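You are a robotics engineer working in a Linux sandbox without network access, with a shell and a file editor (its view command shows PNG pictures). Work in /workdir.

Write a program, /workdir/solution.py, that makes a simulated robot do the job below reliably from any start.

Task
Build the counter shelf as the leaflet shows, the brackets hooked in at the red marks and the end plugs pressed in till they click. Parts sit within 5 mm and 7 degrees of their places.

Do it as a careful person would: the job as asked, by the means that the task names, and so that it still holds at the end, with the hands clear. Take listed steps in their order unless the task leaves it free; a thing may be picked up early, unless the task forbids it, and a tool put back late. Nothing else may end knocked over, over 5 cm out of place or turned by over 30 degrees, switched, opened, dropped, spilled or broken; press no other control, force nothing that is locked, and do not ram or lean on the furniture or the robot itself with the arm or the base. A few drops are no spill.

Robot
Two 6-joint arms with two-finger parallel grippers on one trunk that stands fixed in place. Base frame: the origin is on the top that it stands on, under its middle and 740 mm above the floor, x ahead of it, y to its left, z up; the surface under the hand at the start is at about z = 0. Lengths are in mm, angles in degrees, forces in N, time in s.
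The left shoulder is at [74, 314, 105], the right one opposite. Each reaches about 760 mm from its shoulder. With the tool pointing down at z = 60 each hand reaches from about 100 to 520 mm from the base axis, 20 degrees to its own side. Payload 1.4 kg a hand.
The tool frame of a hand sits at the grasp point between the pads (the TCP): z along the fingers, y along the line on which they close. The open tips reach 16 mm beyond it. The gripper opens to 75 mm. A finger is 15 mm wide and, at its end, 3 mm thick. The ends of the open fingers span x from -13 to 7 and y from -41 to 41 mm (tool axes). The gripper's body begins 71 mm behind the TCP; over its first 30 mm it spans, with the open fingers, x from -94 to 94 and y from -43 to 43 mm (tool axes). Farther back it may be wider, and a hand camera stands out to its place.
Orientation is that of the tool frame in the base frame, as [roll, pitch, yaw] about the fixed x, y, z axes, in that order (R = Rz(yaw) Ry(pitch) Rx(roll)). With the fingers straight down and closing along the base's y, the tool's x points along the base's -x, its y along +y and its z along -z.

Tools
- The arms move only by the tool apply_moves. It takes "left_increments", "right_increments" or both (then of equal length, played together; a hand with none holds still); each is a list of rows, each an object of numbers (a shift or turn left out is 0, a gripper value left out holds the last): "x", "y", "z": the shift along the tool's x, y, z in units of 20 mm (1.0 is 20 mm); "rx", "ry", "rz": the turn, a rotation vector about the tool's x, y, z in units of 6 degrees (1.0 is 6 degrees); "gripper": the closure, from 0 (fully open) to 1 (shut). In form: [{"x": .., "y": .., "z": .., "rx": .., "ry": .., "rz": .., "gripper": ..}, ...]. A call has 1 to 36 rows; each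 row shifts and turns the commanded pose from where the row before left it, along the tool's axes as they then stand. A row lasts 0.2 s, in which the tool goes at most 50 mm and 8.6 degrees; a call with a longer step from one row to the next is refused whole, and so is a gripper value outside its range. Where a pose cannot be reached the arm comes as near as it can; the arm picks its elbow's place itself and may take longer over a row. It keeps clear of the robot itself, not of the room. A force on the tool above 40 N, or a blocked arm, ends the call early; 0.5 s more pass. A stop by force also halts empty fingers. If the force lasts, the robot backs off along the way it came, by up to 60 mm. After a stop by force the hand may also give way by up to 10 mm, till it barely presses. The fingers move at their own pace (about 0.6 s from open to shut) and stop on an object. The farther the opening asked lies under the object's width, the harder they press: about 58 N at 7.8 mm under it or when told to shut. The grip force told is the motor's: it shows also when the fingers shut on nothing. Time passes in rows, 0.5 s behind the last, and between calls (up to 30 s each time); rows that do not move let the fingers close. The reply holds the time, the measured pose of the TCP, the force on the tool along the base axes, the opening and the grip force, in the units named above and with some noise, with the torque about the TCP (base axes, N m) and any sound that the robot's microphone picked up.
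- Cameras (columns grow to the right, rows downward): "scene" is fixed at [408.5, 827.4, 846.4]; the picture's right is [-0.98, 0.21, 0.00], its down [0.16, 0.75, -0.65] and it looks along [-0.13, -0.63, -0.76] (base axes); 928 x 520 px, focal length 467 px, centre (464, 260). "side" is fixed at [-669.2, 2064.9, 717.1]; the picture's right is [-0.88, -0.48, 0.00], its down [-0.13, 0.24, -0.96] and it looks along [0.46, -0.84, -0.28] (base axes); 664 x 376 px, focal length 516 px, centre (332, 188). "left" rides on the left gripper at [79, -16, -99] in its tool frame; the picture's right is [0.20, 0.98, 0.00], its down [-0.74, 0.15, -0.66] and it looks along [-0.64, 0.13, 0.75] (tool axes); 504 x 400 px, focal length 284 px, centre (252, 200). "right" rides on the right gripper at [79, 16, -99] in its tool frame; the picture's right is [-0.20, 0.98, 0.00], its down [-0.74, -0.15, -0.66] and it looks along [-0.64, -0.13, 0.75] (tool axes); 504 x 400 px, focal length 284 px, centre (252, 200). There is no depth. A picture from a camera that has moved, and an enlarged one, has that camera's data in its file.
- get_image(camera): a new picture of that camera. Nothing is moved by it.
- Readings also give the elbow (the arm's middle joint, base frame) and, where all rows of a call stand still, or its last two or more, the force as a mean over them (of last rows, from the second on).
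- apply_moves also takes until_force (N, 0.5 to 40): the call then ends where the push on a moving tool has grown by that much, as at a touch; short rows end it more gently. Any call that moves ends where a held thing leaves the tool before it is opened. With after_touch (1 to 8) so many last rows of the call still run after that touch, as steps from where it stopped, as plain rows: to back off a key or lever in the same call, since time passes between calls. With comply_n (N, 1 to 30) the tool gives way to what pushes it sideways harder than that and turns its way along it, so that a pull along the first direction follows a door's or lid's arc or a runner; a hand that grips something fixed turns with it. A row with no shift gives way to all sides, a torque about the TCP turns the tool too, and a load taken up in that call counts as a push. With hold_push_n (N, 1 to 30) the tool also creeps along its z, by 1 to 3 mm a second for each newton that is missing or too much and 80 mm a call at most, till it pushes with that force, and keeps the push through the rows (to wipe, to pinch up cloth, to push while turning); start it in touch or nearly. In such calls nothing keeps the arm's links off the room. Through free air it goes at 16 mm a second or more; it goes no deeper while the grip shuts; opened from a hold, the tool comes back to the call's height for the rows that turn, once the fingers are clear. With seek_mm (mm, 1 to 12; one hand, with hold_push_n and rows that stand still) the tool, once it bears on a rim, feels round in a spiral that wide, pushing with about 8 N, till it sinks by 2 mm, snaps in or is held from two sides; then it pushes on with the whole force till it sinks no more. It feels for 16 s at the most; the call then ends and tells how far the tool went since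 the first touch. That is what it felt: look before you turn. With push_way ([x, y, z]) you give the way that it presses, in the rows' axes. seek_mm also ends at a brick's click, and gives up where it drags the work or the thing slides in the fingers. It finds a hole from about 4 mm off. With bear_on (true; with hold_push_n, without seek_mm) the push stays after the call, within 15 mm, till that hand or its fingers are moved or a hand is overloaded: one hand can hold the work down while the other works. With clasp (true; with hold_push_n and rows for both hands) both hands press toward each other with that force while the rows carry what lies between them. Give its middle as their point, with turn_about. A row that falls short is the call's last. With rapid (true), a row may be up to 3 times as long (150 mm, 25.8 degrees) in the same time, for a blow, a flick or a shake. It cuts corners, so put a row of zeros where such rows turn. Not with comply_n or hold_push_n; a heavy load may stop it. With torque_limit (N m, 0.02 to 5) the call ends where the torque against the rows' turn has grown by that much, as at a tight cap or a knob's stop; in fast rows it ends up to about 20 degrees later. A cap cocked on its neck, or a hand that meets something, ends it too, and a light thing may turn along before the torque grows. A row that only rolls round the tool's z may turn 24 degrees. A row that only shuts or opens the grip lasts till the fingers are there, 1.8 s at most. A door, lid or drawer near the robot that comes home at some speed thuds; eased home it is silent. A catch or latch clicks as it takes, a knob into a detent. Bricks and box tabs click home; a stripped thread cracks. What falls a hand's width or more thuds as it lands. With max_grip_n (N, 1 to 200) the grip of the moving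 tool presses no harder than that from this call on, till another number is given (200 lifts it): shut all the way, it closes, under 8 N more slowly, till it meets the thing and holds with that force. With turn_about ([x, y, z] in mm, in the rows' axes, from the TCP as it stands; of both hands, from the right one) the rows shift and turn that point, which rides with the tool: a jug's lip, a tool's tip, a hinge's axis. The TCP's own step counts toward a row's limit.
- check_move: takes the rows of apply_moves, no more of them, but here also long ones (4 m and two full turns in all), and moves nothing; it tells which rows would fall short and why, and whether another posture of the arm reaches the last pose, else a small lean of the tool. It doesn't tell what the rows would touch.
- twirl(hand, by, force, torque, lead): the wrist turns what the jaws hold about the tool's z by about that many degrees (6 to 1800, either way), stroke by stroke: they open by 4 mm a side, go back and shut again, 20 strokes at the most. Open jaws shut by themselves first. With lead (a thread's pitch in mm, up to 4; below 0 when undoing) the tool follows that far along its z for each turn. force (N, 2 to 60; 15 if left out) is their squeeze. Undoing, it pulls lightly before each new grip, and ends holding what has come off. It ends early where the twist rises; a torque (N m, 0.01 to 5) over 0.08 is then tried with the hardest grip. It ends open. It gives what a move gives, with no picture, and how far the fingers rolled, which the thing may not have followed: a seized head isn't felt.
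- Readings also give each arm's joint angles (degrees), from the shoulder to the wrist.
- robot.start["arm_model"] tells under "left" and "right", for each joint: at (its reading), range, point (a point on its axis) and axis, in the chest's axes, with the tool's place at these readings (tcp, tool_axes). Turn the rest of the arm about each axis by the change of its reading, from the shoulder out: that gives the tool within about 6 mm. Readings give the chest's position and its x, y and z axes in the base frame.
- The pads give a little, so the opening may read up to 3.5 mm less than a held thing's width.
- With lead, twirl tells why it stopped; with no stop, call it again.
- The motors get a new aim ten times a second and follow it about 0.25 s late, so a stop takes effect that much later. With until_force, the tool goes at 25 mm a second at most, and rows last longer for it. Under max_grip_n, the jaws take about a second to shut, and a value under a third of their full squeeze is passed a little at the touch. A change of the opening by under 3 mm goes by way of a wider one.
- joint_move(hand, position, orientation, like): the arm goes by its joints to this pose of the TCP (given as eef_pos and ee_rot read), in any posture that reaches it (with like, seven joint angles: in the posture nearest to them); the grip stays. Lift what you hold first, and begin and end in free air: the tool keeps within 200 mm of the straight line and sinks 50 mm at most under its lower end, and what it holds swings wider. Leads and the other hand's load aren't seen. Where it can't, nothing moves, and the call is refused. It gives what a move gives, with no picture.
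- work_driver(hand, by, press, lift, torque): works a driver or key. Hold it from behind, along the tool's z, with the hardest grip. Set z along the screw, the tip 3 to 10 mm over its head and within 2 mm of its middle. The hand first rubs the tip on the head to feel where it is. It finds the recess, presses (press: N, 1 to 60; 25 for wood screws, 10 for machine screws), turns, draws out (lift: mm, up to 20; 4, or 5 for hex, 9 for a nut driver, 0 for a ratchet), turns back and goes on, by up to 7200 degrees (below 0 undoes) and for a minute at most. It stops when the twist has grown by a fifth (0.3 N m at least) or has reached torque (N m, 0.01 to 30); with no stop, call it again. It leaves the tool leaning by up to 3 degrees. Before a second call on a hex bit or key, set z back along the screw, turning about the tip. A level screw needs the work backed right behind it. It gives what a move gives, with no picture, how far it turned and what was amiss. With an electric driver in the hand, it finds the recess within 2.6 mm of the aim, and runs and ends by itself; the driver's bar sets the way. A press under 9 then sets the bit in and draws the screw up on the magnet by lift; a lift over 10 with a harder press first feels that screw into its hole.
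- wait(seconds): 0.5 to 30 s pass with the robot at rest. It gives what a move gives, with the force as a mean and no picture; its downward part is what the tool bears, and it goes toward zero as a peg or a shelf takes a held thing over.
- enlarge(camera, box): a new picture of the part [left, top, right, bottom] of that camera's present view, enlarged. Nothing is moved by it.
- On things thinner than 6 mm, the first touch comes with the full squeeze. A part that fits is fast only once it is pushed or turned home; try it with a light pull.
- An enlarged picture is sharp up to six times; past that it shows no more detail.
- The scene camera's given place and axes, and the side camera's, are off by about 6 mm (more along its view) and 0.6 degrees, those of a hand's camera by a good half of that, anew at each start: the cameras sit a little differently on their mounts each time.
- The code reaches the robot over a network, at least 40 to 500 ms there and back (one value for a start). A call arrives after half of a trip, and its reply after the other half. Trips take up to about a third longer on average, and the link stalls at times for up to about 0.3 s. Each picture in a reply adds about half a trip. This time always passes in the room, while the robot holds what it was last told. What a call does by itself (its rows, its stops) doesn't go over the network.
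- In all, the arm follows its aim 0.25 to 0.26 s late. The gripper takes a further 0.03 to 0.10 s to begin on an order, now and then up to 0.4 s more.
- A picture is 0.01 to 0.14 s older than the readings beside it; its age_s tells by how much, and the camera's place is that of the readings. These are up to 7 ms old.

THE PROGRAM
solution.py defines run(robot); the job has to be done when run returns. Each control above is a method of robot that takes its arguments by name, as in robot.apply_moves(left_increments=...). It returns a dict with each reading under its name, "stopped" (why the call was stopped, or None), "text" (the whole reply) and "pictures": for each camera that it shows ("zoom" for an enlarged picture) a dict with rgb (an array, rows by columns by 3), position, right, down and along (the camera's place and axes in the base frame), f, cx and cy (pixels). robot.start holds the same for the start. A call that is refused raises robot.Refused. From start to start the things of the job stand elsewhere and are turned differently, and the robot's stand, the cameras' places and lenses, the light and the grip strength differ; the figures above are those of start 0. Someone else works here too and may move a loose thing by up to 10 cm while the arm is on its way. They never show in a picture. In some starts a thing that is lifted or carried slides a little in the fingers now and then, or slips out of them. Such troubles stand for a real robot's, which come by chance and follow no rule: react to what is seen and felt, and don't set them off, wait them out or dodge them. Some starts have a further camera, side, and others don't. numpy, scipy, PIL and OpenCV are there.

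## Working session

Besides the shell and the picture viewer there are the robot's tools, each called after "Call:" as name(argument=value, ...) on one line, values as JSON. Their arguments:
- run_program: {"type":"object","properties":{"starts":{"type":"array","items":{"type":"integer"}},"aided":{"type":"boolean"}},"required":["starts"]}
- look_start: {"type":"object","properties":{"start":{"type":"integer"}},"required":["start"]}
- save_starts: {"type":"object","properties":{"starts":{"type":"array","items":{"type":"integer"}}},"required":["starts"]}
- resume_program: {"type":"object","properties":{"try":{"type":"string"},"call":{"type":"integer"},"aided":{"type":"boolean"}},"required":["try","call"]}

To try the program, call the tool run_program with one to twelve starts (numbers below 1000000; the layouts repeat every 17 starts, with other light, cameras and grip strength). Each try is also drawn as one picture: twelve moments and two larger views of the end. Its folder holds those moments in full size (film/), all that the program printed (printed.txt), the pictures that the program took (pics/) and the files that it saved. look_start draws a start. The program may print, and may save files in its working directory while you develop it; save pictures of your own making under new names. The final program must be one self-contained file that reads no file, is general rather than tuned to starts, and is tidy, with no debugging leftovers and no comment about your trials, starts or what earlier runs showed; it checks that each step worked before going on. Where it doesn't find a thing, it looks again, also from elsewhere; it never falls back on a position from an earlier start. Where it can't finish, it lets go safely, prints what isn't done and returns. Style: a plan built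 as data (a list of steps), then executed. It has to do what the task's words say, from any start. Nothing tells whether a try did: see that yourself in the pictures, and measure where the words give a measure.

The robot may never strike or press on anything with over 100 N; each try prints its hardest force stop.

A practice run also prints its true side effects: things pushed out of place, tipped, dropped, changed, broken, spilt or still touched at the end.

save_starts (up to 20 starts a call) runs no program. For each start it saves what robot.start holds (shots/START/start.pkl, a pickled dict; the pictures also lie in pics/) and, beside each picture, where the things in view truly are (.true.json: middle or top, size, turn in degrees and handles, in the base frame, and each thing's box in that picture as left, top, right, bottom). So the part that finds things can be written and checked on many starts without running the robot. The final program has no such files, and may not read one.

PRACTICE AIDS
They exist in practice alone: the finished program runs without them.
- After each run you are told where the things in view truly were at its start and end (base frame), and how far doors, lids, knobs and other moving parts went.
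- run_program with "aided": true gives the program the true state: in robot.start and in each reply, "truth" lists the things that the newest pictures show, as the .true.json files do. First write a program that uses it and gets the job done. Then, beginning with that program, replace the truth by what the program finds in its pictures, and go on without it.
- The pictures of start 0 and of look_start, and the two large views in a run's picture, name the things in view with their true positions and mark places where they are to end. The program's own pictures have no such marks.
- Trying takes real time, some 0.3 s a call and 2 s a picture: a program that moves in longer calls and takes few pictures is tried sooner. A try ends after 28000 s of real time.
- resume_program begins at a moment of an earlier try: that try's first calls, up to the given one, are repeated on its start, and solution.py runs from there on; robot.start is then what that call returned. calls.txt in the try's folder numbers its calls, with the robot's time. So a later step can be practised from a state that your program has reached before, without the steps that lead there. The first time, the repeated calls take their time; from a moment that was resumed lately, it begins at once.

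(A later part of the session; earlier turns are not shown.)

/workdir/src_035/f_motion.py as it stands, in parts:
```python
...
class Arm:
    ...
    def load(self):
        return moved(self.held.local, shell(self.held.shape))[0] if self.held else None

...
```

```bash
cd /workdir && sed -n 1,146p src/h_grasps.py
```

```text
# ---------------------------------------------------------------------------
# Grasps: how a part can be held, and which holds suit a place
# ---------------------------------------------------------------------------

SPARE, BACK, LIFT = 18.0, 34.0, 40.0    # the extra opening, and how far the hand stands off and lifts
ASIDE = 20.0                            # the cost of having to lay a part down somehow and start afresh
# pose: the tool in the part's frame; firmness: up to 1; rough: whether the part settles between the pads as it will;
# entry: the tool before the fingers shut; gape: more opening, for a finger that slides in under the part
Grasp = collections.namedtuple("Grasp", "pose width firmness rough entry gape", defaults=[1, False, None, 0])


def flush_grasps(kind):
    """The holds with both pads flat on the part."""
    shape = SHAPES[kind]
    pad = grid(range(-29, 8, 2), 1, range(-15, 16, 2))
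    pad = pad[TIPS[1].depth(pad) < 0]
    body = np.vstack([shell(PALM), grouped(np.array([[79, 0, -100, 30.0], [-44, 0, -120, 35]]))])
    for axis, width, points in PARTS[kind].grips:
        closing, across = np.eye(3)[axis], np.eye(3)[(axis + 1) % 3]
        G = np.array([frame(point, rot(angle * closing) @ across, flip * closing) @ shift(z=-6)
                      for point in points for angle in range(0, 360, 5 if kind in ("plug", "board") else 10) for flip in (1, -1)])
        fingers = np.vstack([moved(shift(y=s * (width / 2 + 1.5)), shell(TIPS[s]))[0] for s in (-1, 1)])
        for T in G[(clearance(body, G, shape.planes) > 6) & (clearance(fingers, G, shape.planes) > 0.5)]:
            spots = [apply(T, pad * (1, s * (width / 2 - 0.7), 1)) for s in (-1, 1)]
            spots = min((p[shape.depth(p) < 0] for p in spots), key=len)
            if len(spots) >= 12:
                lever = norm(np.cross(spots.mean(0) - shape.centre, closing))
                yield T, width, min(1, len(spots) / 80) ** 0.5 - lever * PARTS[kind].weight / 400, False, T, 0


def pinches(kind, up):
    """Rough holds from above on a part that lies flat."""
    for (axis, width, middle, height), flip, twist, lean, rock in itertools.product(
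            PARTS[kind].flats, (1, -1), (0, -10, 10), range(-45, 46, 15), range(-24, 25, 8)):
        T = frame(middle, -up, rot(twist * up) @ np.multiply(flip, axis)) @ turn(x=rock) @ turn(y=lean) @ shift(z=-12)
        lowest = (apply(T, grid((-7, 7), (-width / 2 - SPARE / 2 - 3, width / 2 + SPARE / 2 + 3), 16)) @ up).min()
        overlap = height * np.cos(np.radians(rock)) - 1 - width * np.sin(np.radians(abs(rock)))
        if overlap > 4.5 and up @ (middle - SHAPES[kind].centre) > -1:
            T = shift(*up * (up @ middle + 4 - height / 2 - lowest)) @ T
            yield T, width, overlap / 12 - 0.7 - (abs(lean) + 2 * abs(twist) + width) / 150, True, T, 0


def scoops(up):
    """Rough holds on a board that lies flat: one finger slides in under a long edge, and lifts it on shutting."""
    for x, side, swing, pitch, flip in itertools.product(range(-72, 73, 18), (1, -1), range(-36, 37, 12), (14, 19, 25, 32), (1, -1)):
        edge, inward = np.array([x, 48 * side, BOARD / 2]), rot(swing * up) @ (0, -side, 0)
        steep = frame(edge - up * (BOARD / 2 + 0.6) - inward * (4 + abs(swing) / 8), inward - np.tan(np.radians(pitch)) * up, flip * up)
        firmness = -0.1 - abs(x) / 200 - abs(swing) / 100
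        yield frame(edge, inward, flip * up) @ shift(z=-5), BOARD, firmness, True, steep @ shift(y=37.5 * flip, z=-16), 75


@functools.cache
def grasps(kind, up=None):
    """The holds on a kind of part, as arrays; with the rough ones if it lies flat with this direction of its own up."""
    rough = [*pinches(kind, np.array(up)), *(scoops(np.array(up)) if kind == "board" else ())] if up else []
    return Grasp(*map(np.array, zip(*flush_grasps(kind), *rough)))


def flat_side(part):
    """The direction of its own that a part has up if it lies flat, else None."""
    thin = np.ptp(part.shape.corners, axis=0).argmin()
    return tuple(np.sign(part.pose[2, thin]) * np.eye(3)[thin]) if abs(part.pose[2, thin]) > 0.85 and part.parent is None else None


def holds_on(part):
    return grasps(part.name, flat_side(part) if part.name in ("bracket", "board", "rail") else None)


def some(holds, index):
    return Grasp(*(values[index] for values in holds))


def ease(arm, holds, stations, blockers, swerve=0):
    """For each hold, how easy the hardest station is, from 0 (impossible) to 1.

    A station is (the part's pose, the extra opening, how far the hand stands back); swerve: the degrees by which a joint may
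    fall short as the hand backs away.
    """
    q = np.array([arm.posture(T @ holds.pose @ shift(z=-back)) for T, _, back in stations])
    slack = (arm.leeway(q) + [[swerve * back / BACK] for _, _, back in stations]).min(0)
    room = np.where(slack > 2.5, 25.0, 0)
    for postures, (_, spare, back) in zip(q, stations):
        for width in np.unique(holds.width):
            part = np.nonzero((room > 1) & (holds.width == width))[0]
            if len(part):
                here = arm.room(postures[part], blockers, min(75, width + spare))
                room[part] = np.minimum(room[part], here - (2 if back == BACK else 0))
    easy = 0.65 * np.minimum(1, np.sqrt(abs(room) / 12)) + 0.35 * np.minimum(1, slack / 14)
    return np.where(room > 1, easy * np.minimum(1, slack / 8), 0)


def stretch(arm, tools):
    """What it costs to have the hand far out, or close to the other shoulder."""
    out = norm(tools[..., :2, 3] - arm.shoulder[:2, 3])
    near = norm(tools[..., :3, 3] - 166 * tools[..., :3, 2] - arm.other.shoulder[:3, 3])
    return np.clip((out - 480) / 100, 0, 1.5) + np.clip((290 - near) / 80, 0, 2)


def grip_stations(T, spare=SPARE):
    return [(T, spare, back) for back in (0, BACK / 2, BACK)]


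def way_in(kind, place):
    """The part's poses on its way to its place."""
    return [place @ shift(*offset) for offset, _, _ in PARTS[kind].way]


def lift_stations(T, spare=SPARE):
    return grip_stations(T, spare) + [(T, 0, 0), (shift(z=LIFT) @ T, 0, 0)]


def pick_ease(arm, holds, part, give=0):
    """For each hold: how easy it is to take, the tool's pose for that in the part's frame, and the extra opening.

    In a tight place the fingers open less, or come askew and let the part turn as they shut; give: the mm by which
    they may brush a tray.
    """
    trays = [b for b in arm.world.things if b.name in TRAYS]
    blockers = np.vstack([arm.world.blockers(arm, [part, *trays, *arm.other.bodies]), solids(trays) + (0, 0, 0, give)])
    best, entries, spares = np.zeros(len(holds.pose)), holds.entry.copy(), np.full(len(holds.pose), SPARE)
    hinges = unit(np.cross(part.pose[2, :3], holds.pose[:, :3, 1]))
    for tilt, spare in ((0, SPARE), (0, 11), (0, 7), (10, 14), (-10, 14), (20, 16), (-20, 16), (30, SPARE), (-30, SPARE)):
        if best.max() < 0.6 and (not tilt or PARTS[part.name].weight < 1):
            poses = spun(holds.entry, np.c_[0 * hinges, tilt * hinges], np.zeros(3))
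            easy = ease(arm, holds._replace(pose=poses, width=holds.width + holds.gape), lift_stations(part.pose, spare), blockers)
            easy *= (1 - abs(tilt) / 50 - (SPARE - spare) ** 2 / 300) * ~(holds.rough & bool(tilt))
            better = easy > best
            best[better], entries[better], spares[better] = easy[better], poses[better], spare
    return best, entries, spares + holds.gape


def place_ease(arm, holds, kind, place, without, give=0):
    """For each of the part's equal turns, and each hold."""
    blockers = arm.world.blockers(arm, [*without, *arm.other.bodies]) + (0, 0, 0, give)
    places = [place @ turn(z=angle) for angle in PARTS[kind].turns]
    return np.array([ease(arm, holds, [(W, 0, 0) for W in way_in(kind, T)] + grip_stations(T), blockers, 4 + give) for T in places]) * ~holds.rough


def cost_of(easy):
    return np.where(easy > 0, 1 - easy, np.inf)


def cheapest(costs, count):
    """The indices of a varied lot of low costs."""
    order = np.argsort(costs + 0.35 * RANDOM.random(len(costs)))
    return order[np.isfinite(costs[order])][:count]
```

```bash
cd /workdir && grep "^123[01] \|^1255 \|^1256 " runs/035_start166/text.txt | cut -c1-1000; grep -n "REACH\|STOPPED" runs/035_start166/log.txt | cut -c1-200; python3 - <<'E'
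import pickle,numpy as np
np.set_printoptions(precision=1,suppress=True,linewidth=150)
for r in pickle.load(open('/workdir/runs/035_start166/rec.pkl','rb')):
    if r[1]=='right' and r[0]>880 and r[0]<1232: print(r[0],r[3],r[4],r[5]-r[4])
E
```

```text
1230 check_move every row is in reach
1231 apply_moves clock: 2394.7 | left_eef_pos: [273.8, 413.6, 390.5] | left_ee_rot: [-175.5, 68.8, -146.0] | left_ft_force: [0.1, -0.9, 0.3] | left_torque: [0.03, 0.01, 0.05] | left_finger_gap: 0.0 | left_finger_force: 42.6 | left_joint angles: [-27.2, -33.9, 0.0, 87.4, 57.7, 91.9, 2.5] | left_elbow: [-52.8, 242.0, 324.1] | right_eef_pos: [378.1, -133.9, 339.1] | right_ee_rot: [-179.8, 48.9, -179.7] | right_ft_force: [-1.4, -1.8, -3.1] | right_torque: [0.03, -0.03, 0.04] | right_finger_gap: 25.0 | right_finger_force: 55.5 | right_joint angles: [36.9, 4.0, 0.0, 58.2, 75.3, 116.8, 26.0] | right_elbow: [91.0, -276.9, 367.8] | right joints allow a turn about the tool's z of: [90.0, -150.0] | chest position: [0.2, -0.0, 105.1] | chest axes: [[1.0, 0.0, 0.0], [0.0, 1.0, 0.0], [0.0, 0.0, 1.0]]
1255 check_move every row is in reach
1256 apply_moves clock: 2428.4 | left_eef_pos: [244.1, 9.9, 341.2] | left_ee_rot: [-110.0, 36.2, -162.1] | left_ft_force: [-0.4, 0.3, 0.9] | left_torque: [0.05, -0.01, 0.02] | left_finger_gap: 0.0 | left_finger_force: 42.3 | left_joint angles: [45.6, -28.6, 0.0, 109.7, 25.5, 76.2, 48.1] | left_elbow: [-14.0, 375.9, 337.1] | right_eef_pos: [378.3, -128.4, 326.9] | right_ee_rot: [-179.3, 49.2, 179.8] | right_ft_force: [1.4, 0.1, 1.1] | right_torque: [-0.03, 0.01, -0.01] | right_finger_gap: 24.8 | right_finger_force: 55.0 | right_joint angles: [38.1, 2.9, 0.0, 62.8, 72.4, 118.5, 27.5] | right_elbow: [85.9, -279.0, 368.9] | right joints allow a turn about the tool's z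 of: [90.0, -150.0] | chest position: [0.2, -0.0, 105.1] | chest axes: [[1.0, 0.0, 0.0], [0.0, 1.0, 0.0], [0.0, 0.0, 1.0]]
329:  432 c189 REACH apply_moves ["left hand out of reach, approached as far as the arm can: row 1 (row 1: the arm can't take that pose from this posture; short by 0.0 mm and 3.0 degrees)"]
913 False [ 27.3  -9.   72.2  82.2  30.4 113.9] [-1.  -0.9  1.  -1.1 -1.  -1.3]
918 False [-30.2 -35.9  90.2  60.2  -3.4  -2.9] [-1.1  0.5 -0.8  1.6  2.6  0.9]
920 True [-31.5 -35.3  89.3  61.6  -0.7  -1.9] [-1.1  0.   0.2  0.1  0.3 -0.5]
923 False [ 45.8   2.4  68.1  62.9  16.6 -21. ] [-0.4 -2.   2.2  1.  -1.3  1.1]
926 True [ 45.8  -0.1  76.1  57.1  14.9 -19.3] [-0.  -0.3  0.2  0.8  0.2  0.1]
929 True [ 47.1   2.4  77.9  52.3  14.4 -18.5] [-0.3  0.   0.3  0.7  0.3  0. ]
931 True [ 47.3   2.3  77.8  52.3  14.3 -18.5] [-0.2 -0.5  0.8  0.3  0.3  0.2]
934 True [ 47.2   6.7  62.7  62.8  14.4 -18.5] [ 0.  -0.6  1.4 -1.   0.1  0.3]
937 False [  98.5  -15.8  149.9   42.6  -39.4 -103.7] [ 0.3 -0.5 -1.  -0.6 -1.7  2.1]
939 True [  97.4   -8.5  148.9   32.2  -40.8 -103.7] [ 1.4 -7.9 -0.   9.7 -0.3  2.2]
941 True [  97.4   -8.5  148.9   32.2  -40.8 -103.7] [ 0.6 -0.2 -0.1  0.6  0.2  0.9]
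942 True [  97.1   -5.8  150.7   28.5  -39.9 -103.9] [ 0.9 -2.9 -1.9  4.3 -0.7  1.1]
944 True [  97.1   -5.8  150.7   28.5  -39.9 -103.9] [ 0.8 -0.8  0.4 -0.3 -0.9  1.4]
946 True [  98.2   -6.9  151.    28.1  -40.8 -102.4] [0.1 0.  0.1 0.1 0.  0.3]
948 True [104.8 -10.8 146.6  41.6 -41.6 -93.7] [ -6.3   4.    4.5 -13.5   0.8  -7.9]
950 True [104.8 -10.8 146.6  41.6 -41.6 -93.7] [ 0.4 -1.   1.2 -1.4  0.9  1. ]
956 True [106.5 -15.4 150.3  42.1 -40.9 -91.2] [ 1.1 -0.6  0.3 -0.6  0.4  2. ]
959 False [-30.2 -34.6  88.2  61.5  -1.   -0.6] [-5.   0.4  3.8 -1.7  4.  -2.8]
1010 False [-29.3 -35.9  88.1  62.6  -3.4  -0.6] [-5.8  1.3  2.7 -2.4  6.  -2.1]
1040 False [-29.3 -35.9  88.1  62.6  -3.4  -0.6] [-5.9  1.2  2.8 -2.3  5.5 -1.9]
1042 False [-29.3 -35.9  88.1  62.6  -3.4  -0.6] [-5.7  1.1  2.9 -2.3  5.4 -1.9]
1048 False [ 63.9  -0.3  83.   79.3  24.  104.9] [-2.7 -3.1  1.7 -0.7  2.1 -1.9]
1052 False [ 89.9  23.   63.9  77.5 -23.1 -87.3] [-1.4 -4.4  4.5 -0.7  2.9  1.1]
1055 False [-30.2 -35.9  90.1  60.5  -1.2  -0.7] [-5.3  1.4  1.5  0.2  4.1 -2.6]
1073 False [-29.3 -35.9  88.2  62.5  -3.5  -0.7] [-5.7  1.3  3.5 -1.8  5.7 -2.1]
1075 False [-29.3 -35.9  88.2  62.5  -3.5  -0.7] [-6.5  1.3  3.4 -1.8  6.  -2.1]
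1090 False [-29.3 -35.9  88.2  62.5  -3.4  -0.7] [-5.6  1.2  2.8 -1.7  5.8 -2. ]
1112 False [-29.3 -35.9  88.2  62.5  -3.4  -0.7] [-6.1  1.1  2.6 -1.4  5.7 -1.9]
1114 False [-29.3 -35.9  88.2  62.3  -3.4  -0.7] [-6.3  1.2  2.6 -1.2  5.6 -1.9]
1129 False [-29.3 -35.9  88.2  62.3  -3.4  -0.7] [-6.4  1.1  2.9 -1.2  6.1 -2.2]
1134 False [-29.3 -35.9  88.2  62.3  -3.4  -0.7] [-6.3  1.   3.4 -1.4  6.1 -2. ]
1151 False [-29.3 -35.9  88.2  62.3  -3.4  -0.7] [-6.9  0.9  3.2 -1.3  6.2 -2. ]
1153 False [-29.3 -35.7  88.2  62.5  -3.4  -0.7] [-7.1  0.9  3.1 -1.4  6.3 -2. ]
1176 False [-29.3 -35.9  88.2  62.5  -3.4  -0.7] [-6.8  1.   2.6 -1.4  6.4 -2. ]
1179 False [ 77.9  -2.2 138.2  -4.8  -2.1   0.3] [-0.7 -2.2  0.6 -0.1  2.2  0.7]
1182 True [ 79.5   0.1 138.   -7.8  -2.8   0.7] [-0.5 -1.2  1.7 -1.1  1.5  1.2]
1185 True [ 79.8   7.4 134.6 -11.5  -3.3   0. ] [-0.1 -1.4  1.3 -0.7  1.1  1.5]
1187 True [ 79.7   7.8 134.5 -11.4  -3.5  -0.4] [ 0.  -0.8  1.4 -1.1  1.   1.4]
1189 True [ 79.5   7.7 134.4 -11.1  -3.5  -0.5] [-0.1 -1.   1.5 -1.3  1.   1.5]
1191 True [ 79.4   6.3 135.8 -12.7  -2.4   1.1] [0.1 0.3 0.1 0.1 0.  0.6]
1194 True [ 79.4   1.5 130.4  -2.   -3.    0.7] [-0.3 -1.8  1.6 -1.3  1.   1.3]
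1197 True [ 76.2   1.2 130.   -2.6  -0.4  -1. ] [-0.2 -1.4  1.9 -0.8  0.8  1.5]
1199 False [ 96.7 -13.1 146.7  49.4 -39.1 -89. ] [ 1.2  0.   1.3 -2.2 -0.1  2.4]
1202 True [ 97.2  -9.2 148.3  44.3 -40.6 -88.4] [ 0.7 -0.4  0.7 -0.6  1.4  1.3]
1204 True [ 96.9  -6.7 150.   40.3 -40.1 -88.7] [ 0.7 -1.1  0.5  0.2 -0.2  0.9]
1206 True [ 97.8  -8.  150.4  40.5 -40.3 -87.7] [ 0.4 -0.2  0.2 -0.1  0.1  0.4]
1209 True [104.7 -10.3 144.7  54.1 -40.4 -79. ] [ 0.6 -1.5  1.4 -1.6  0.9  0.9]
1212 False [ 90.3 -19.7 142.1  56.4 -52.3  83.1] [ 0.4 -2.   0.4 -2.4  2.8 -0.8]
1215 True [ 88.5 -19.7 144.2  48.4 -51.   77.3] [ 0.1 -1.4  1.5 -0.5  1.5  1.1]
1218 True [ 88.3 -19.2 143.7  48.6 -51.4  77.2] [ 0.1 -2.   1.7 -0.6  1.7  1. ]
1221 True [ 82.1 -17.7 147.5  36.9 -50.4  68.1] [ 0.  -0.5  1.3 -0.6  1.6  1.1]
1223 True [ 82.2 -18.  147.5  37.  -50.6  68.1] [ 0.  -1.6  1.3 -0.3  1.6  1.3]
1225 True [ 82.2 -19.9 148.7  36.6 -48.8  69.6] [ 0.1 -0.2  0.1  0.2  0.2  1. ]
1228 True [ 82.2 -23.1 140.4  48.3 -49.8  69.6] [-0.3 -1.5  1.9 -1.3  1.8  0.7]
1231 False [ 39.9   7.8  51.2  80.2 -31.9  27.9] [-3.  -3.7  6.9 -4.8  5.1 -1.9]
```

```bash
cd /workdir; wc -l src/*.py; cat src/e_arm.py src/f_motion.py
```

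```text
   118 src/a_math.py
   109 src/b_shapes.py
   122 src/c_parts.py
   458 src/d_vision.py
   187 src/e_arm.py
   353 src/f_motion.py
   247 src/g_world.py
   597 src/g_xsurvey.py
   359 src/h_grasps.py
   373 src/i_skills.py
   158 src/j_plinth.py
   176 src/k_plan.py
  3257 total
# ---------------------------------------------------------------------------
# The arms: kinematics and bulk
# ---------------------------------------------------------------------------

LOW = np.array([-145, -80, 24, -87, -87, -117.0])
HIGH = np.array([145, 110, 168, 87, 87, 117.0])
JOINT_AXES = (2, 1, 1, 1, 2, 0)
LINKS = [np.eye(4), shift(20), shift(z=264) @ turn(y=-90), shift(245, 0, 60), shift(74), np.eye(4)]
TOOL = turn(y=90) @ shift(44, 0, 166.3)
WEIGHTS = [(1, (0, 0, 132), 13.7), (2, (120, 0, 55), 9.8), (3, (45, 0, 20), 4.4), (4, (10, 0, 0), 3.9), (6, (-35, 0, -110), 7.4)]
FLEX = np.array([0, 0.05, 0.06, 0.44, 0.66, 0])                 # degrees per N m, not read by the motors
BACKLASH = np.array([0.2, 0.08, 0.02, 0.07, 0.11, 0.08])        # degrees
FRICTION = np.array([0.45, 0.6, 0.4, 1.2, 1.2, 1.1])            # degrees by which a joint trails its aim
DRAG = np.array([0, 0.11, 0.13, 0, 0, 0])                       # more of it, per N m that the joint bears
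DROOP = np.array([0, 0.05, 0.02, 0.2, 0, 0])                    # degrees per N m by which a motor rests below its aim
GIVE = np.degrees(1 / np.array([80, 80, 80, 10, 10, 10.0]))     # degrees per N m by which a motor yields
GROUP = 10


def link_frames(q):
    """The frames of the six links and of the tool, from the shoulder (postures x 7 x 4 x 4)."""
    q = np.radians(np.reshape(q, (-1, 6)))
    frames, T = np.empty((len(q), 7, 4, 4)), np.eye(4)
    for k, axis in enumerate(JOINT_AXES):
        R, i, j = np.tile(np.eye(4), (len(q), 1, 1)), (axis + 1) % 3, (axis + 2) % 3
        R[:, i, i] = R[:, j, j] = np.cos(q[:, k])
        R[:, j, i], R[:, i, j] = np.sin(q[:, k]), -np.sin(q[:, k])
        frames[:, k] = T = T @ LINKS[k] @ R
    frames[:, 6] = T @ TOOL
    return frames


def tool_pose(q):
    return link_frames(q)[:, 6].reshape(*np.shape(q)[:-1], 4, 4)


def joints(T):
    """The joint angles for tool poses; NaN where a pose is out of reach."""
    x, y, z = (T[..., :3, k] for k in range(3))
    wrist = T[..., :3, 3] - 166.3 * z - 44 * x
    base = np.arctan2(wrist[..., 1], wrist[..., 0])
    out = np.stack([np.cos(base), np.sin(base), 0 * base], -1)
    left = np.cross((0, 0, 1), out)
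    yaw = np.arcsin(np.clip((z * left).sum(-1), -1, 1))
    pitch = np.arctan2(-z[..., 2], (z * out).sum(-1))
    roll = np.arctan2((x * left).sum(-1), (y * left).sum(-1))
    radius = np.hypot(wrist[..., 0], wrist[..., 1])
    u, w = radius - 20 - 74 * np.cos(pitch), wrist[..., 2] + 74 * np.sin(pitch)
    forearm = np.hypot(245, 60)
    cosine = (u * u + w * w - 264 ** 2 - forearm ** 2) / (2 * 264 * forearm)
    bend = np.arccos(np.where((abs(cosine) < 1) & (radius > 90), cosine, np.nan))
    shoulder = np.arctan2(u, w) - np.arctan2(forearm * np.sin(bend), 264 + forearm * np.cos(bend))
    elbow = bend + np.arctan2(60, 245)
    return wrap(np.degrees(np.stack([base, shoulder, elbow, pitch + np.pi / 2 - shoulder - elbow, yaw, roll], -1)))


def leeway(q):
    """How far the joints are from their nearest limit."""
    return np.nan_to_num(np.minimum(q - LOW, HIGH - q).min(-1), nan=-99)


def joint_screws(frames):
    """The screw of a degree of each joint (6 x 6)."""
    axes = frames[range(6), :3, JOINT_AXES]
    return np.vstack([np.radians(np.cross(frames[:6, :3, 3], axes)).T, axes.T])


def torques(frames, point, force):
    """The joint torques (N m) of a force (N) at a point."""
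    return np.asarray(force) @ sway(np.array([point]))[0] @ joint_screws(frames) * (0.18 / np.pi)


def gravity(frames):
    """The joint torques of the arm's own weight."""
    return sum(torques(frames, apply(frames[link], point), (0, 0, -weight)) * (np.arange(6) <= link)
               for link, point, weight in WEIGHTS)


def friction(q):
    """By how much each joint trails its aim in a posture."""
    return FRICTION + DRAG * abs(gravity(link_frames(q)[0]))


class Linkage(Body):
    """The joints of an arm. Its six freedoms are the errors of their angles."""

    def __init__(self, base, links):
        super().__init__("joints", parent=base)
        self.links, self.angles, self.errors = links, np.zeros(6), np.array([-0.1, 0.2, 0, 0, 1.0, 0.1])

    @property
    def setting(self):
        return self.errors

    def displace(self, setting, twist):
        self.errors = setting + twist
        self.frames = link_frames(self.angles + self.errors)[0]
        self.local = self.frames[6]
        for link, T in zip(self.links, self.frames):
            link.local = T

    def screws(self):
        return joint_screws(self.parent.pose @ self.frames)


def rods(side):
    """The arm's bulk: (link, one end, other end, radius); link 6 is the tool."""
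    return [(0, (0, 0, -70), (10, 0, 0), 46), (1, (0, 0, 0), (0, 0, 264), 44), (2, (0, 0, 0), (55, 0, 55), 50),
            (2, (45, 0, 58), (245, 0, 60), 38), (3, (0, 0, 0), (70, 0, 35), 38), (4, (0, 0, 0), (30, 0, 0), 33),
            (6, (-44, 0, -115), (-44, 0, -165), 31), (6, (-82, 0, -90), (-82, 0, -100), 15),
            (6, (-5, -8 * side, -121), (70, -18 * side, -121), 11), (6, (85, -18 * side, -107), (89, -18 * side, -111), 18)]


def rod_piece(a, b, radius):
    a, b = np.array(a, float), np.array(b, float)
    T = frame(a, b - a, (0.01, 1, 0.02))
    ends = (-0.8 * radius, norm(b - a) + 0.8 * radius)
    return apply(T, np.vstack([ring(0, 0, z, 1.04 * radius) for z in ends])), GREY, 0


def finger_shape(s, levels, creased=True):
    """The finger on the side s of the tool's y, from (range of x, thickness, z); its pad lies at y = 0."""
    levels = [(x, (0, thickness * s), z) for x, thickness, z in levels]
    return Shape([(layers(a, b), GREY, 0) for a, b in zip(levels, levels[1:])], creased=creased)


FINGERS = {s: finger_shape(s, [((-7, 7), 3.2, 16), ((-29, 8), 7, -13), ((-45, 8), 15, -32), ((-66, 8), 20, -43),
                               ((-94, 8), 23, -49), ((-94, 8), 26, -68)]) for s in (-1, 1)}
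TIPS = {s: finger_shape(s, [((-6.2, 5.7), 2.5, 14.3), ((-28, 7.5), 6.3, -14.3), ((-39.1, 7.1), 14, -32)], False)
        for s in (-1, 1)}
PALM = Shape([(box((-95, 10), 43, (-90, -63)), GREY, 0)])
FEET = Shape([(box((18, 102), (y - 106, y + 106), (0, 62)), GREY, 0) for y in (-300, 300)])    # the robot keeps its hands out


def thinned(points, spacing):
    """Some of the points, about this far apart; the first ones are preferred."""
    kept, distance = [], np.full(len(points), np.inf)
    while distance.max() > 0.7 * spacing:
        kept.append(points[distance.argmax()])
        distance = np.minimum(distance, norm(points - kept[-1]))
    return np.array(kept)


def grouped(balls):
    """Balls (x, y, z, radius) in groups of near neighbours (groups x GROUP x 4)."""
    if len(balls) <= GROUP:
        return balls[None, np.arange(GROUP) % len(balls)]
    balls = balls[np.argsort(balls[:, np.ptp(balls[:, :3], axis=0).argmax()])]
    half = GROUP * int(np.ceil(len(balls) / GROUP / 2))
    return np.vstack([grouped(balls[:half]), grouped(balls[half:])])


@functools.cache
def shell(shape):
    """Groups of points all over a shape."""
    points = thinned(np.vstack([shape.corners, shape.point, shape.skin]), np.clip(shape.radius / 6, 6, 18))
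    return grouped(np.column_stack([points, np.zeros(len(points))]))


def moved(T, balls):
    """Balls under poses (poses x ... x 4)."""
    T = np.reshape(T, (-1, 4, 4))
    centres = (balls[..., :3].reshape(-1, 3) @ T[:, :3, :3].transpose(0, 2, 1) + T[:, None, :3, 3])
    centres = centres.reshape(len(T), *balls.shape[:-1], 3)
    return np.concatenate([centres, np.broadcast_to(balls[..., 3:], (*centres.shape[:-1], 1))], -1)


def clearance(groups, frames, planes, enough=25.0):
    """For each pose, how far groups of balls that ride on it stay from the solids, up to enough."""
    frames = np.reshape(frames, (-1, 4, 4))
    if len(frames) > 600:
        return np.concatenate([clearance(groups, part, planes, enough) for part in np.array_split(frames, len(frames) // 300)])
    result = np.full(len(frames), float(enough))
    centres = (groups[..., :3].min(1) + groups[..., :3].max(1)) / 2
    radii = (norm(groups[..., :3] - centres[:, None]) + groups[..., 3]).max(1)
    middle = centres.mean(0)
    reach = (norm(centres - middle) + radii).max() + enough
    places = frames[:, :3, :3] @ middle + frames[:, :3, 3]
    which, piece = np.nonzero((places @ planes[:, :, :3].transpose(1, 2, 0) + planes[:, :, 3].T[:, None]).max(0) < reach)
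    local = (planes[piece] @ frames[which]).transpose(1, 0, 2).astype(np.float32)
    pair, group = np.nonzero((local[..., :3] @ centres.T.astype(np.float32) + local[..., 3:]).max(0) < radii + enough)
    near, balls = local.transpose(1, 0, 2)[pair], groups[group].astype(np.float32)
    distance = (near[..., :3] @ balls[..., :3].transpose(0, 2, 1) + near[..., 3:]).max(1) - balls[..., 3]
    np.minimum.at(result, which[pair], distance.min(1, initial=enough))
    return result


class Failed(Exception):
    """A step didn't work."""


class Barred(Failed):
    """The robot can't make a move."""


class Lost(Exception):
    """A thing isn't where it was."""


class Arm:
    """One arm: where it is, where it may go, and the calls that move it."""

    def __init__(self, world, name, side):
        self.world, self.name, self.side = world, name, side
        self.shoulder = shift(60, 300 * side, 105.1)
        self.base = Body("base", None, self.shoulder @ shift(1.3, -1.3, -1.2) @ turn(y=-0.96))
        self.links = [Body("link", Shape([rod_piece(*r[1:]) for r in rods(side) if r[0] == k]), parent=self.base) for k in range(5)]
        self.linkage = Linkage(self.base, self.links)
        self.hand = Body(name + " hand", PALM, parent=self.linkage)
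        self.fingers = [Body("finger", FINGERS[s], parent=self.hand) for s in (-1, 1)]
        self.wrist = Body("link", Shape([rod_piece(*r[1:]) for r in rods(side) if r[0] == 6]), parent=self.hand)
        self.balls = {}
        for link, a, b, radius in rods(side)[1:]:
            centres = np.linspace(a, b, 2 + int(norm(np.subtract(a, b)) / (0.8 * radius)))
            self.balls.setdefault(link, []).extend([*c, radius] for c in centres)
        self.balls = {link: grouped(np.array(balls, float)) for link, balls in self.balls.items()}
        self.held, self.rough, self.shut, self.adrift = None, False, False, False
        self.motors, self.command, self.bias, self.carrying = None, None, np.zeros(6), np.zeros(3)
        self.rest = np.array([30 * side, -35, 90, 60, 0, 0.0])
        self.tremor = np.array([side, 1, -1, 1, side, side])
        start, belief = world.robot.start, world.belief
        self.read(start)
        picture = start["pictures"][name]
        self.camera = Body(name, None, inv(self.shoulder @ self.reading) @ camera_pose(picture), self.hand)
        self.lens = Lens(picture, self.camera)
        belief.loosen(self.base, (3.5, 2, 2, 0.25, 0.3, 0.25))
        belief.loosen(self.linkage, (0.3, 0.3, 0.3, 0.5, 1.3, 1.6))
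        belief.loosen(self.hand, (0.7, 0.25))
        belief.loosen(self.camera, (3.8, 0.35))
        shared = np.zeros(len(belief.cov))
        shared[belief.own(self.base)][[0, 2]], shared[belief.own(self.linkage)][3] = (13, -2.5), 3.5
        belief.cov += np.outer(shared, shared)

    def read(self, reply):
        self.reading = inv(self.shoulder) @ shift(*reply[self.name + "_eef_pos"]) @ turn(*reply[self.name + "_ee_rot"])
        told, exact = reply[self.name + "_joint angles"], joints(self.reading)
        told = np.array([-self.side * told[0], told[1], told[3], told[4], self.side * (told[5] - 90), -self.side * told[6]])
        self.motors = exact if abs(exact - told).max() < 0.3 else told
        self.gap, self.force = reply[self.name + "_finger_gap"], np.array(reply[self.name + "_ft_force"])
        if self.command is None:
            self.command = self.reading
        lag = ((self.motors - self.commanded) / friction(self.motors)).clip(-1, 1)
        self.linkage.angles = self.motors + FLEX * gravity(link_frames(self.motors)[0]) + BACKLASH * lag
        self.linkage.displace(self.linkage.errors, 0)
        for finger, s in zip(self.fingers, (-1, 1)):
            finger.local = shift(y=s * self.gap / 2)

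    def stirred(self, before):
        """After a move from a posture: what was known of the hand's own small error fades."""
        keep = np.exp(-self.sweep(self.motors, before) / 250) * 0.93
        self.hand.local = blend(np.eye(4), self.hand.local, keep)
        self.world.belief.loosen(self.hand, np.sqrt(1 - keep ** 2) * np.array([0.7, 0.25]), keep=keep)
        if self.held:
            self.world.belief.loosen(self.held, (0.4, 0.05, 0.4, 0.1, 0.5, 0.1), self.hand.pose)

    @property
    def q(self):
        return self.linkage.angles + self.linkage.errors

    @property
    def commanded(self):
        """The motor angles that the robot was last told."""
        q = joints(self.command)
        return q if np.isfinite(q).all() else self.motors

    @property
    def bodies(self):
        return [self.hand, self.wrist, *self.fingers, *self.links]

    @property
    def other(self):
        return self.world.arms[self.world.arms[0] is self]

    def hand_at(self, T, gap):
        """The hand's bodies as they would stand at a pose."""
        places = [T, T] + [T @ shift(y=s * min(gap, 75) / 2) for s in (-1, 1)]
        return [Body(b.name, b.shape, place) for b, place in zip(self.bodies, places)]

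    def ghost(self, q, gap=None):
        """The arm's bodies as they would stand in a posture."""
        frames = self.base.pose @ link_frames(q)[0]
        return self.hand_at(frames[6], self.gap if gap is None else gap) + [Body(b.name, b.shape, T) for b, T in zip(self.links, frames)]

    def posture(self, T):
        return joints(inv(self.base.pose) @ T)

    def leeway(self, q):
        return leeway(q - self.linkage.errors)

    def hand_balls(self, gap):
        fingers = [moved(shift(y=s * min(gap, 75) / 2), shell(FINGERS[s]))[0] for s in (-1, 1)]
        return np.vstack([self.balls[6], shell(PALM), *fingers])

    def room(self, q, blockers, gap=None, load=None, enough=25.0, hand=True):
        """How far the arm, with a load (groups of balls in the tool frame), stays from the solids and from itself."""
        frames = self.base.pose @ link_frames(q)
        hand = self.hand_balls(self.gap if gap is None else gap) if hand else self.balls[6]
        hand = hand if load is None else np.vstack([hand, load])
        rooms = [clearance(hand, frames[:, 6], blockers, enough)]
        rooms += [clearance(self.balls[k], frames[:, k], blockers, enough) for k in range(1, 5)]
        rooms += [(clearance(balls, np.linalg.solve(frames[:, k], frames[:, 6]), self.links[k].shape.planes) - 5) * enough / 13
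                  for k, balls in enumerate((hand, hand, load)) if balls is not None]
        rooms.append(clearance(hand, frames[:, 6], FEET.planes) * enough / 13)
        return np.min(rooms, 0)

    def apart(self, q, ghost, gap, enough=40.0):
        """How far the arm stays from the other arm's ghost; links count as bulkier than they are, as the robot wants."""
        frames = self.base.pose @ link_frames(q)
        balls = self.hand_balls(gap)
        rooms = [clearance(balls, frames[:, 6], solids(ghost[:4]), enough), clearance(balls, frames[:, 6], solids(ghost[4:]), enough + 22) - 22]
        return np.min(rooms + [clearance(self.balls[k], frames[:, k], solids(ghost), enough + 22) - 22 for k in range(1, 5)], 0)

    def empty(self):
        """Whether the fingers have shut on nothing."""
        return self.gap < 5

    def load(self):
        return moved(self.held.local, shell(self.held.shape))[0] if self.held else None

    def sweep(self, a, b):
        """About how far (mm) the fastest point of the arm goes between postures."""
        return norm((b - a) * (8, 8, 6, 4.5, 3.5, 3.5 if self.held else 2))

    def height(self, q, load):
        """The lowest point of the hand and its load."""
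        balls = np.vstack([self.hand_balls(self.gap)] + ([] if load is None else [load])).reshape(-1, 4)
        T = self.base.pose @ tool_pose(q)
        return (T[:, 2, :3] @ balls[:, :3].T - balls[:, 3]).min(1) + T[:, 2, 3]

    def way_out(self, start, margin):
        """Postures that lead out of a tight place by the roomiest small steps."""
        blockers, load, path = self.world.blockers(self), self.load(), [start]
        for _ in range(30):
            steps = RANDOM.standard_normal((80, 6)) * (1, 1, 1.3, 1.8, 2.2, 3) + 1.5 * (path[-1] - path[-2:][0])
            q = path[-1] + 12 * steps / self.sweep(steps, 0)[:, None]
            room = self.room(q, blockers, None, load, margin + 3) - 99 * ~(leeway(joints(tool_pose(q - self.linkage.errors))) > 1)
            k = (room + 0.1 * self.sweep(q, start) + 0.15 * self.height(q, load)).argmax()
            if room[k] < 0:
                break
            path.append(q[k])
            if room[k] > margin:
                break
        return path

    def route(self, goal, margin):
        """Postures from the present one to the goal."""
        path = self.connect(self.q, goal, margin, 200)
        for margin in (margin, margin - 4, margin - 8):
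            if not path:
                head, tail = (self.way_out(q, margin) for q in (self.q, goal))
                path = self.connect(head[-1], tail[-1], margin, 400)
                path = path and head[:-1] + path + tail[-2::-1]
        if not path:
            raise Failed(f"no free way for the {self.name} arm")
        return path

    def connect(self, start, goal, margin, attempts, high=100):
        """Postures from one to another, joined by free straight stretches that keep high; or None."""
        blockers, load = self.world.blockers(self), self.load()
        ends, lows = self.room([start, goal], blockers, None, load, margin + 3), self.height([start, goal], load)

        def free(a, b):
            q = np.linspace(a, b, 2 + int(self.sweep(a, b) / 12))[1:]
            gone = np.column_stack([self.sweep(q, start), self.sweep(q, goal)])
            bad = self.room(q, blockers, None, load, margin + 3) < np.minimum(margin, (ends + 0.1 * gone).min(1) - 1.5)
            bad |= self.height(q, load) < np.minimum(high, (lows + 0.15 * gone).min(1) - 12)
            bad |= np.isnan(joints(tool_pose(q - self.linkage.errors))[:, 1])
            return q[:np.append(bad, True).argmax()], len(q)

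        def joined(a, b):
            q, count = free(a, b)
            return len(q) == count

        if joined(start, goal):
            return [start, goal]
        trees = [[[start]], [[goal]]]
        for attempt in range(attempts):
            target = start + RANDOM.random() * (goal - start) + (0, -15, -10, 0, 0, 0)
            target = target + RANDOM.standard_normal(6) * (15 + attempt / 10)
            if attempt % 3 == 2:
                tree = trees[1 - attempt % 2]
                target = tree[RANDOM.integers(len(tree))][-1] + RANDOM.standard_normal(6) * (5, 5, 6, 9, 9, 12)
            target = np.clip(target, LOW + 4 + self.linkage.errors, HIGH - 4 + self.linkage.errors)
            found = []
            for tree in (trees if attempt % 2 else trees[::-1]):
                branch = tree[self.sweep(np.array([b[-1] for b in tree]), target).argmin()]
                q, count = free(branch[-1], target)
                if not len(q):
                    break
                tree += [branch + [p] for p in q[::-1][::10]][::-1]
                found.append(len(q) == count)
                target = q[-1]
            if found[1:] == [True]:
                break
        else:
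            return None
        path = trees[0][-1] + trees[1][-1][-2::-1]
        for _ in range(14):
            i, j = sorted(RANDOM.integers(len(path) - 1, size=2))
            a, b = (path[k] + RANDOM.random() * (path[k + 1] - path[k]) for k in (i, j))
            if i < j and joined(a, b):
                path = path[:i + 1] + [a, b] + path[j + 1:]
        return path

    def led(self, aims):
        """The aims, with each joint led by as much as it will trail."""
        lead, result = self.commanded - self.motors, []
        limits = np.linspace(friction(aims[0]), friction(aims[-1]), len(aims))
        for q, step, limit in zip(aims, np.diff(aims, axis=0, prepend=aims[:1]), limits):
            lead = (lead + 2 * step).clip(-limit, limit)
            result.append(q + lead)
        return np.array(result)

    def paced(self, path, mm=35.0, degrees=7.0):
        """The aims for a path, easing in and out, and slow where it is tight."""
        counts = [2 + int(self.sweep(a, b) / 6) for a, b in zip(path, path[1:])]
        postures, aims = (np.vstack(list(map(np.linspace, q, q[1:], counts))) for q in (path, [self.aim(q) for q in path]))
        q = self.led(aims)
        T = tool_pose(q)
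        turned = norm(rotvec(T[1:, :3, :3] @ T[:-1, :3, :3].transpose(0, 2, 1)))
        steps = np.max([norm(np.diff(T[:, :3, 3], axis=0)) / mm, turned / degrees, abs(np.diff(q, axis=0)).max(1) / 11], 0)
        steps *= np.interp(self.room(postures[1:], self.world.blockers(self), load=self.load()), (6, 20), (3.5, 1))
        done = np.r_[0, np.cumsum(steps + 1e-9)]
        pace = np.ones(int(np.ceil(done[-1] + 2.2)))
        pace[[1, -2]], pace[[0, -1]] = 0.65, 0.25
        return np.column_stack([np.interp(np.cumsum(pace) / pace.sum() * done[-1], done, column) for column in q.T])

    def aim(self, q, push=0):
        """The motor angles to command for a posture, bearing the load and pushing at its middle, else at the TCP."""
        frames = link_frames(q)[0]
        point = apply(frames[6] @ self.held.local, self.held.centre) if self.held else frames[6, :3, 3]
        bearing = torques(frames, point, (0, 0, PARTS[self.held.name].weight if self.held else 0))
        pushing = torques(frames, point, np.broadcast_to(push, 3))
        return q - self.linkage.errors - (FLEX + DROOP) * gravity(frames) + GIVE * bearing + (GIVE + FLEX) * pushing

    def rows(self, aims):
        """The rows that command these motor angles, one after the other."""
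        rows = []
        for T in tool_pose(np.clip(aims, LOW - 0.8, HIGH + 0.8)):
            step, self.command = inv(self.command) @ T, T
            rows.append(dict(zip(("x", "y", "z", "rx", "ry", "rz"), np.r_[step[:3, 3] / 20, rotvec(step) / 6].tolist())))
        return rows

    def stand_off(self, T):
        """A pose near T, and in a straight line from it, that leaves room for a coarse move."""
        lengths, ways = np.array([5, 10, 16, 24, 32, 44, 58, 74]), unit(grid(*[(0, -1, 1)] * 3))
        ways = np.vstack([ways, -T[:3, 2]])
        q = self.posture(np.array([[shift(*way * length) @ T for way in ways] for length in lengths]))
        within = self.leeway(q) > 1.5
        room = np.full(within.shape, -99.0)
        room[within] = self.room(q[within], self.world.blockers(self), load=self.load())
        score = np.where(np.minimum.accumulate(room) > room[0, 0] - 0.5, np.minimum(room, 21), -99) - 0.06 * lengths[:, None]
        length, way = np.unravel_index(score.argmax(), score.shape)
        return self.base.pose @ tool_pose(q[length, way]) if score.max() > max(room[0, 0], 0) + 1.5 else T

    def go(self, goal):
        """Moves to a posture by a free way. It may end some millimetres off."""
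        if self.room(self.q, self.world.blockers(self), load=self.load())[0] < 14:
            with contextlib.suppress(Barred):
                self.glide(self.stand_off(self.hand.pose), pace=4, strength=1.6, fade=4)
        for margin in (22, 30, 40):
            with contextlib.suppress(*[Barred] * (margin < 40)):
                self.world.play({self: self.paced(self.route(goal, margin))})
                break
        self.bias *= 0.4
        if self.adrift:
            self.realign()

    def within_range(self, q):
        """The posture nearest to q that the joints allow; the other joints keep the tool's place."""
        over = q - np.clip(q, LOW + self.linkage.errors, HIGH + self.linkage.errors)
        if not abs(over).max() < 8:
            raise Barred(f"out of the {self.name} arm's reach")
        if over.any():
            frames = link_frames(q)[0]
            J = np.linalg.solve(screws(frames[6]), joint_screws(frames)) * np.repeat((1, 1.5), 3)[:, None]
            q = q - over + np.linalg.lstsq(J * (over == 0), J @ over, rcond=None)[0]
        return q

    def line(self, T, push=0, pace=3.0, strength=2.6, fade=10, tremor=1.0, via=()):
        """The aims for straight moves that end with a push. A fading tremor keeps the joints from sticking."""
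        poses = []
        for start, end in zip([self.hand.pose, *via], [*via, T]):
            way = difference(start, end)
            count = int(max(norm(way[:3]), 3 * norm(way[3:])) / pace) + 1
            poses += [blend(start, end, (k + 1) / count) for k in range(count)]
        q = np.array([self.within_range(p) for p in self.posture(np.array(poses) @ inv(self.hand.local))])
        aims, limit = np.array([self.aim(p, self.carrying) for p in q]), friction(q[-1])
        lead = (1 - 0.4 * tremor) * np.clip(q - self.q, -limit, limit)
        pushing = np.linspace(aims[-1], self.aim(q[-1], self.carrying + push), 5 if np.any(push) else 1)
        aims = np.vstack([aims + lead, pushing[1:], pushing[[-1] * (fade + 1)]])
        size = tremor * np.r_[np.full(len(aims) - fade - 1, min(2.0, strength)), np.linspace(strength, 0.9, fade), 0]
        return aims + self.bias + (size * (-1) ** np.arange(len(aims))[::-1])[:, None] * self.tremor * limit

    def glide(self, T, **options):
        """Moves straight to a pose, with less tremor where there is no room for it. Gives how far off it ends."""
        for tremor in (1.0, 0.6, 0.0):
            with contextlib.suppress(*[Barred] * (tremor > 0)):
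                self.world.play({self: self.line(T, tremor=tremor, **options)}, rapid=True)
                return difference(self.hand.pose, T)

    def hover(self, T, **options):
        """Glides to a pose in free air, and aims the better from now on for how far off it ends."""
        miss = self.glide(T, **options)
        self.learn(T)
        return miss

    def rub(self, T, push, **options):
        """Glides to a pose, bearing on with a push all the way."""
        try:
            self.carrying = push
            return self.glide(T, **options)
        finally:
            self.carrying = np.zeros(3)

    def learn(self, T, share=0.45):
        off = np.nan_to_num(self.posture(T @ inv(self.hand.local)) - self.q)
        self.bias = np.clip(0.9 * self.bias + share * off, -2.5, 2.5)

    def set_gap(self, gap):
        if gap == 0 or self.shut or abs(self.gap - gap) > 2:
            self.shut = gap == 0
            if self.sweep(self.commanded, self.aim(self.q)) > 12:
                with contextlib.suppress(Barred):
                    self.world.play({self: self.aim(self.q)[None]}, rapid=True)
            self.world.call("apply_moves", **{self.name + "_increments": [{"gripper": 1 - min(gap, 75) / 75}]})

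    def pinch_air(self):
        """Shuts the empty fingers, to press with them."""
        self.set_gap(0)
        self.shut = False

    def realign(self):
        """In free air, makes the robot's commanded pose and the one kept here the same again."""
        command = tool_pose(np.clip(self.aim(self.q), LOW + 1, HIGH - 1))
        T = self.shoulder @ command
        angles = Rotation.from_matrix(T[:3, :3]).as_euler("xyz", degrees=True)
        with contextlib.suppress(Barred):
            if not self.world.call("joint_move", hand=self.name, position=T[:3, 3].tolist(), orientation=angles.tolist())["stopped"]:
                self.command, self.adrift = command, False
```

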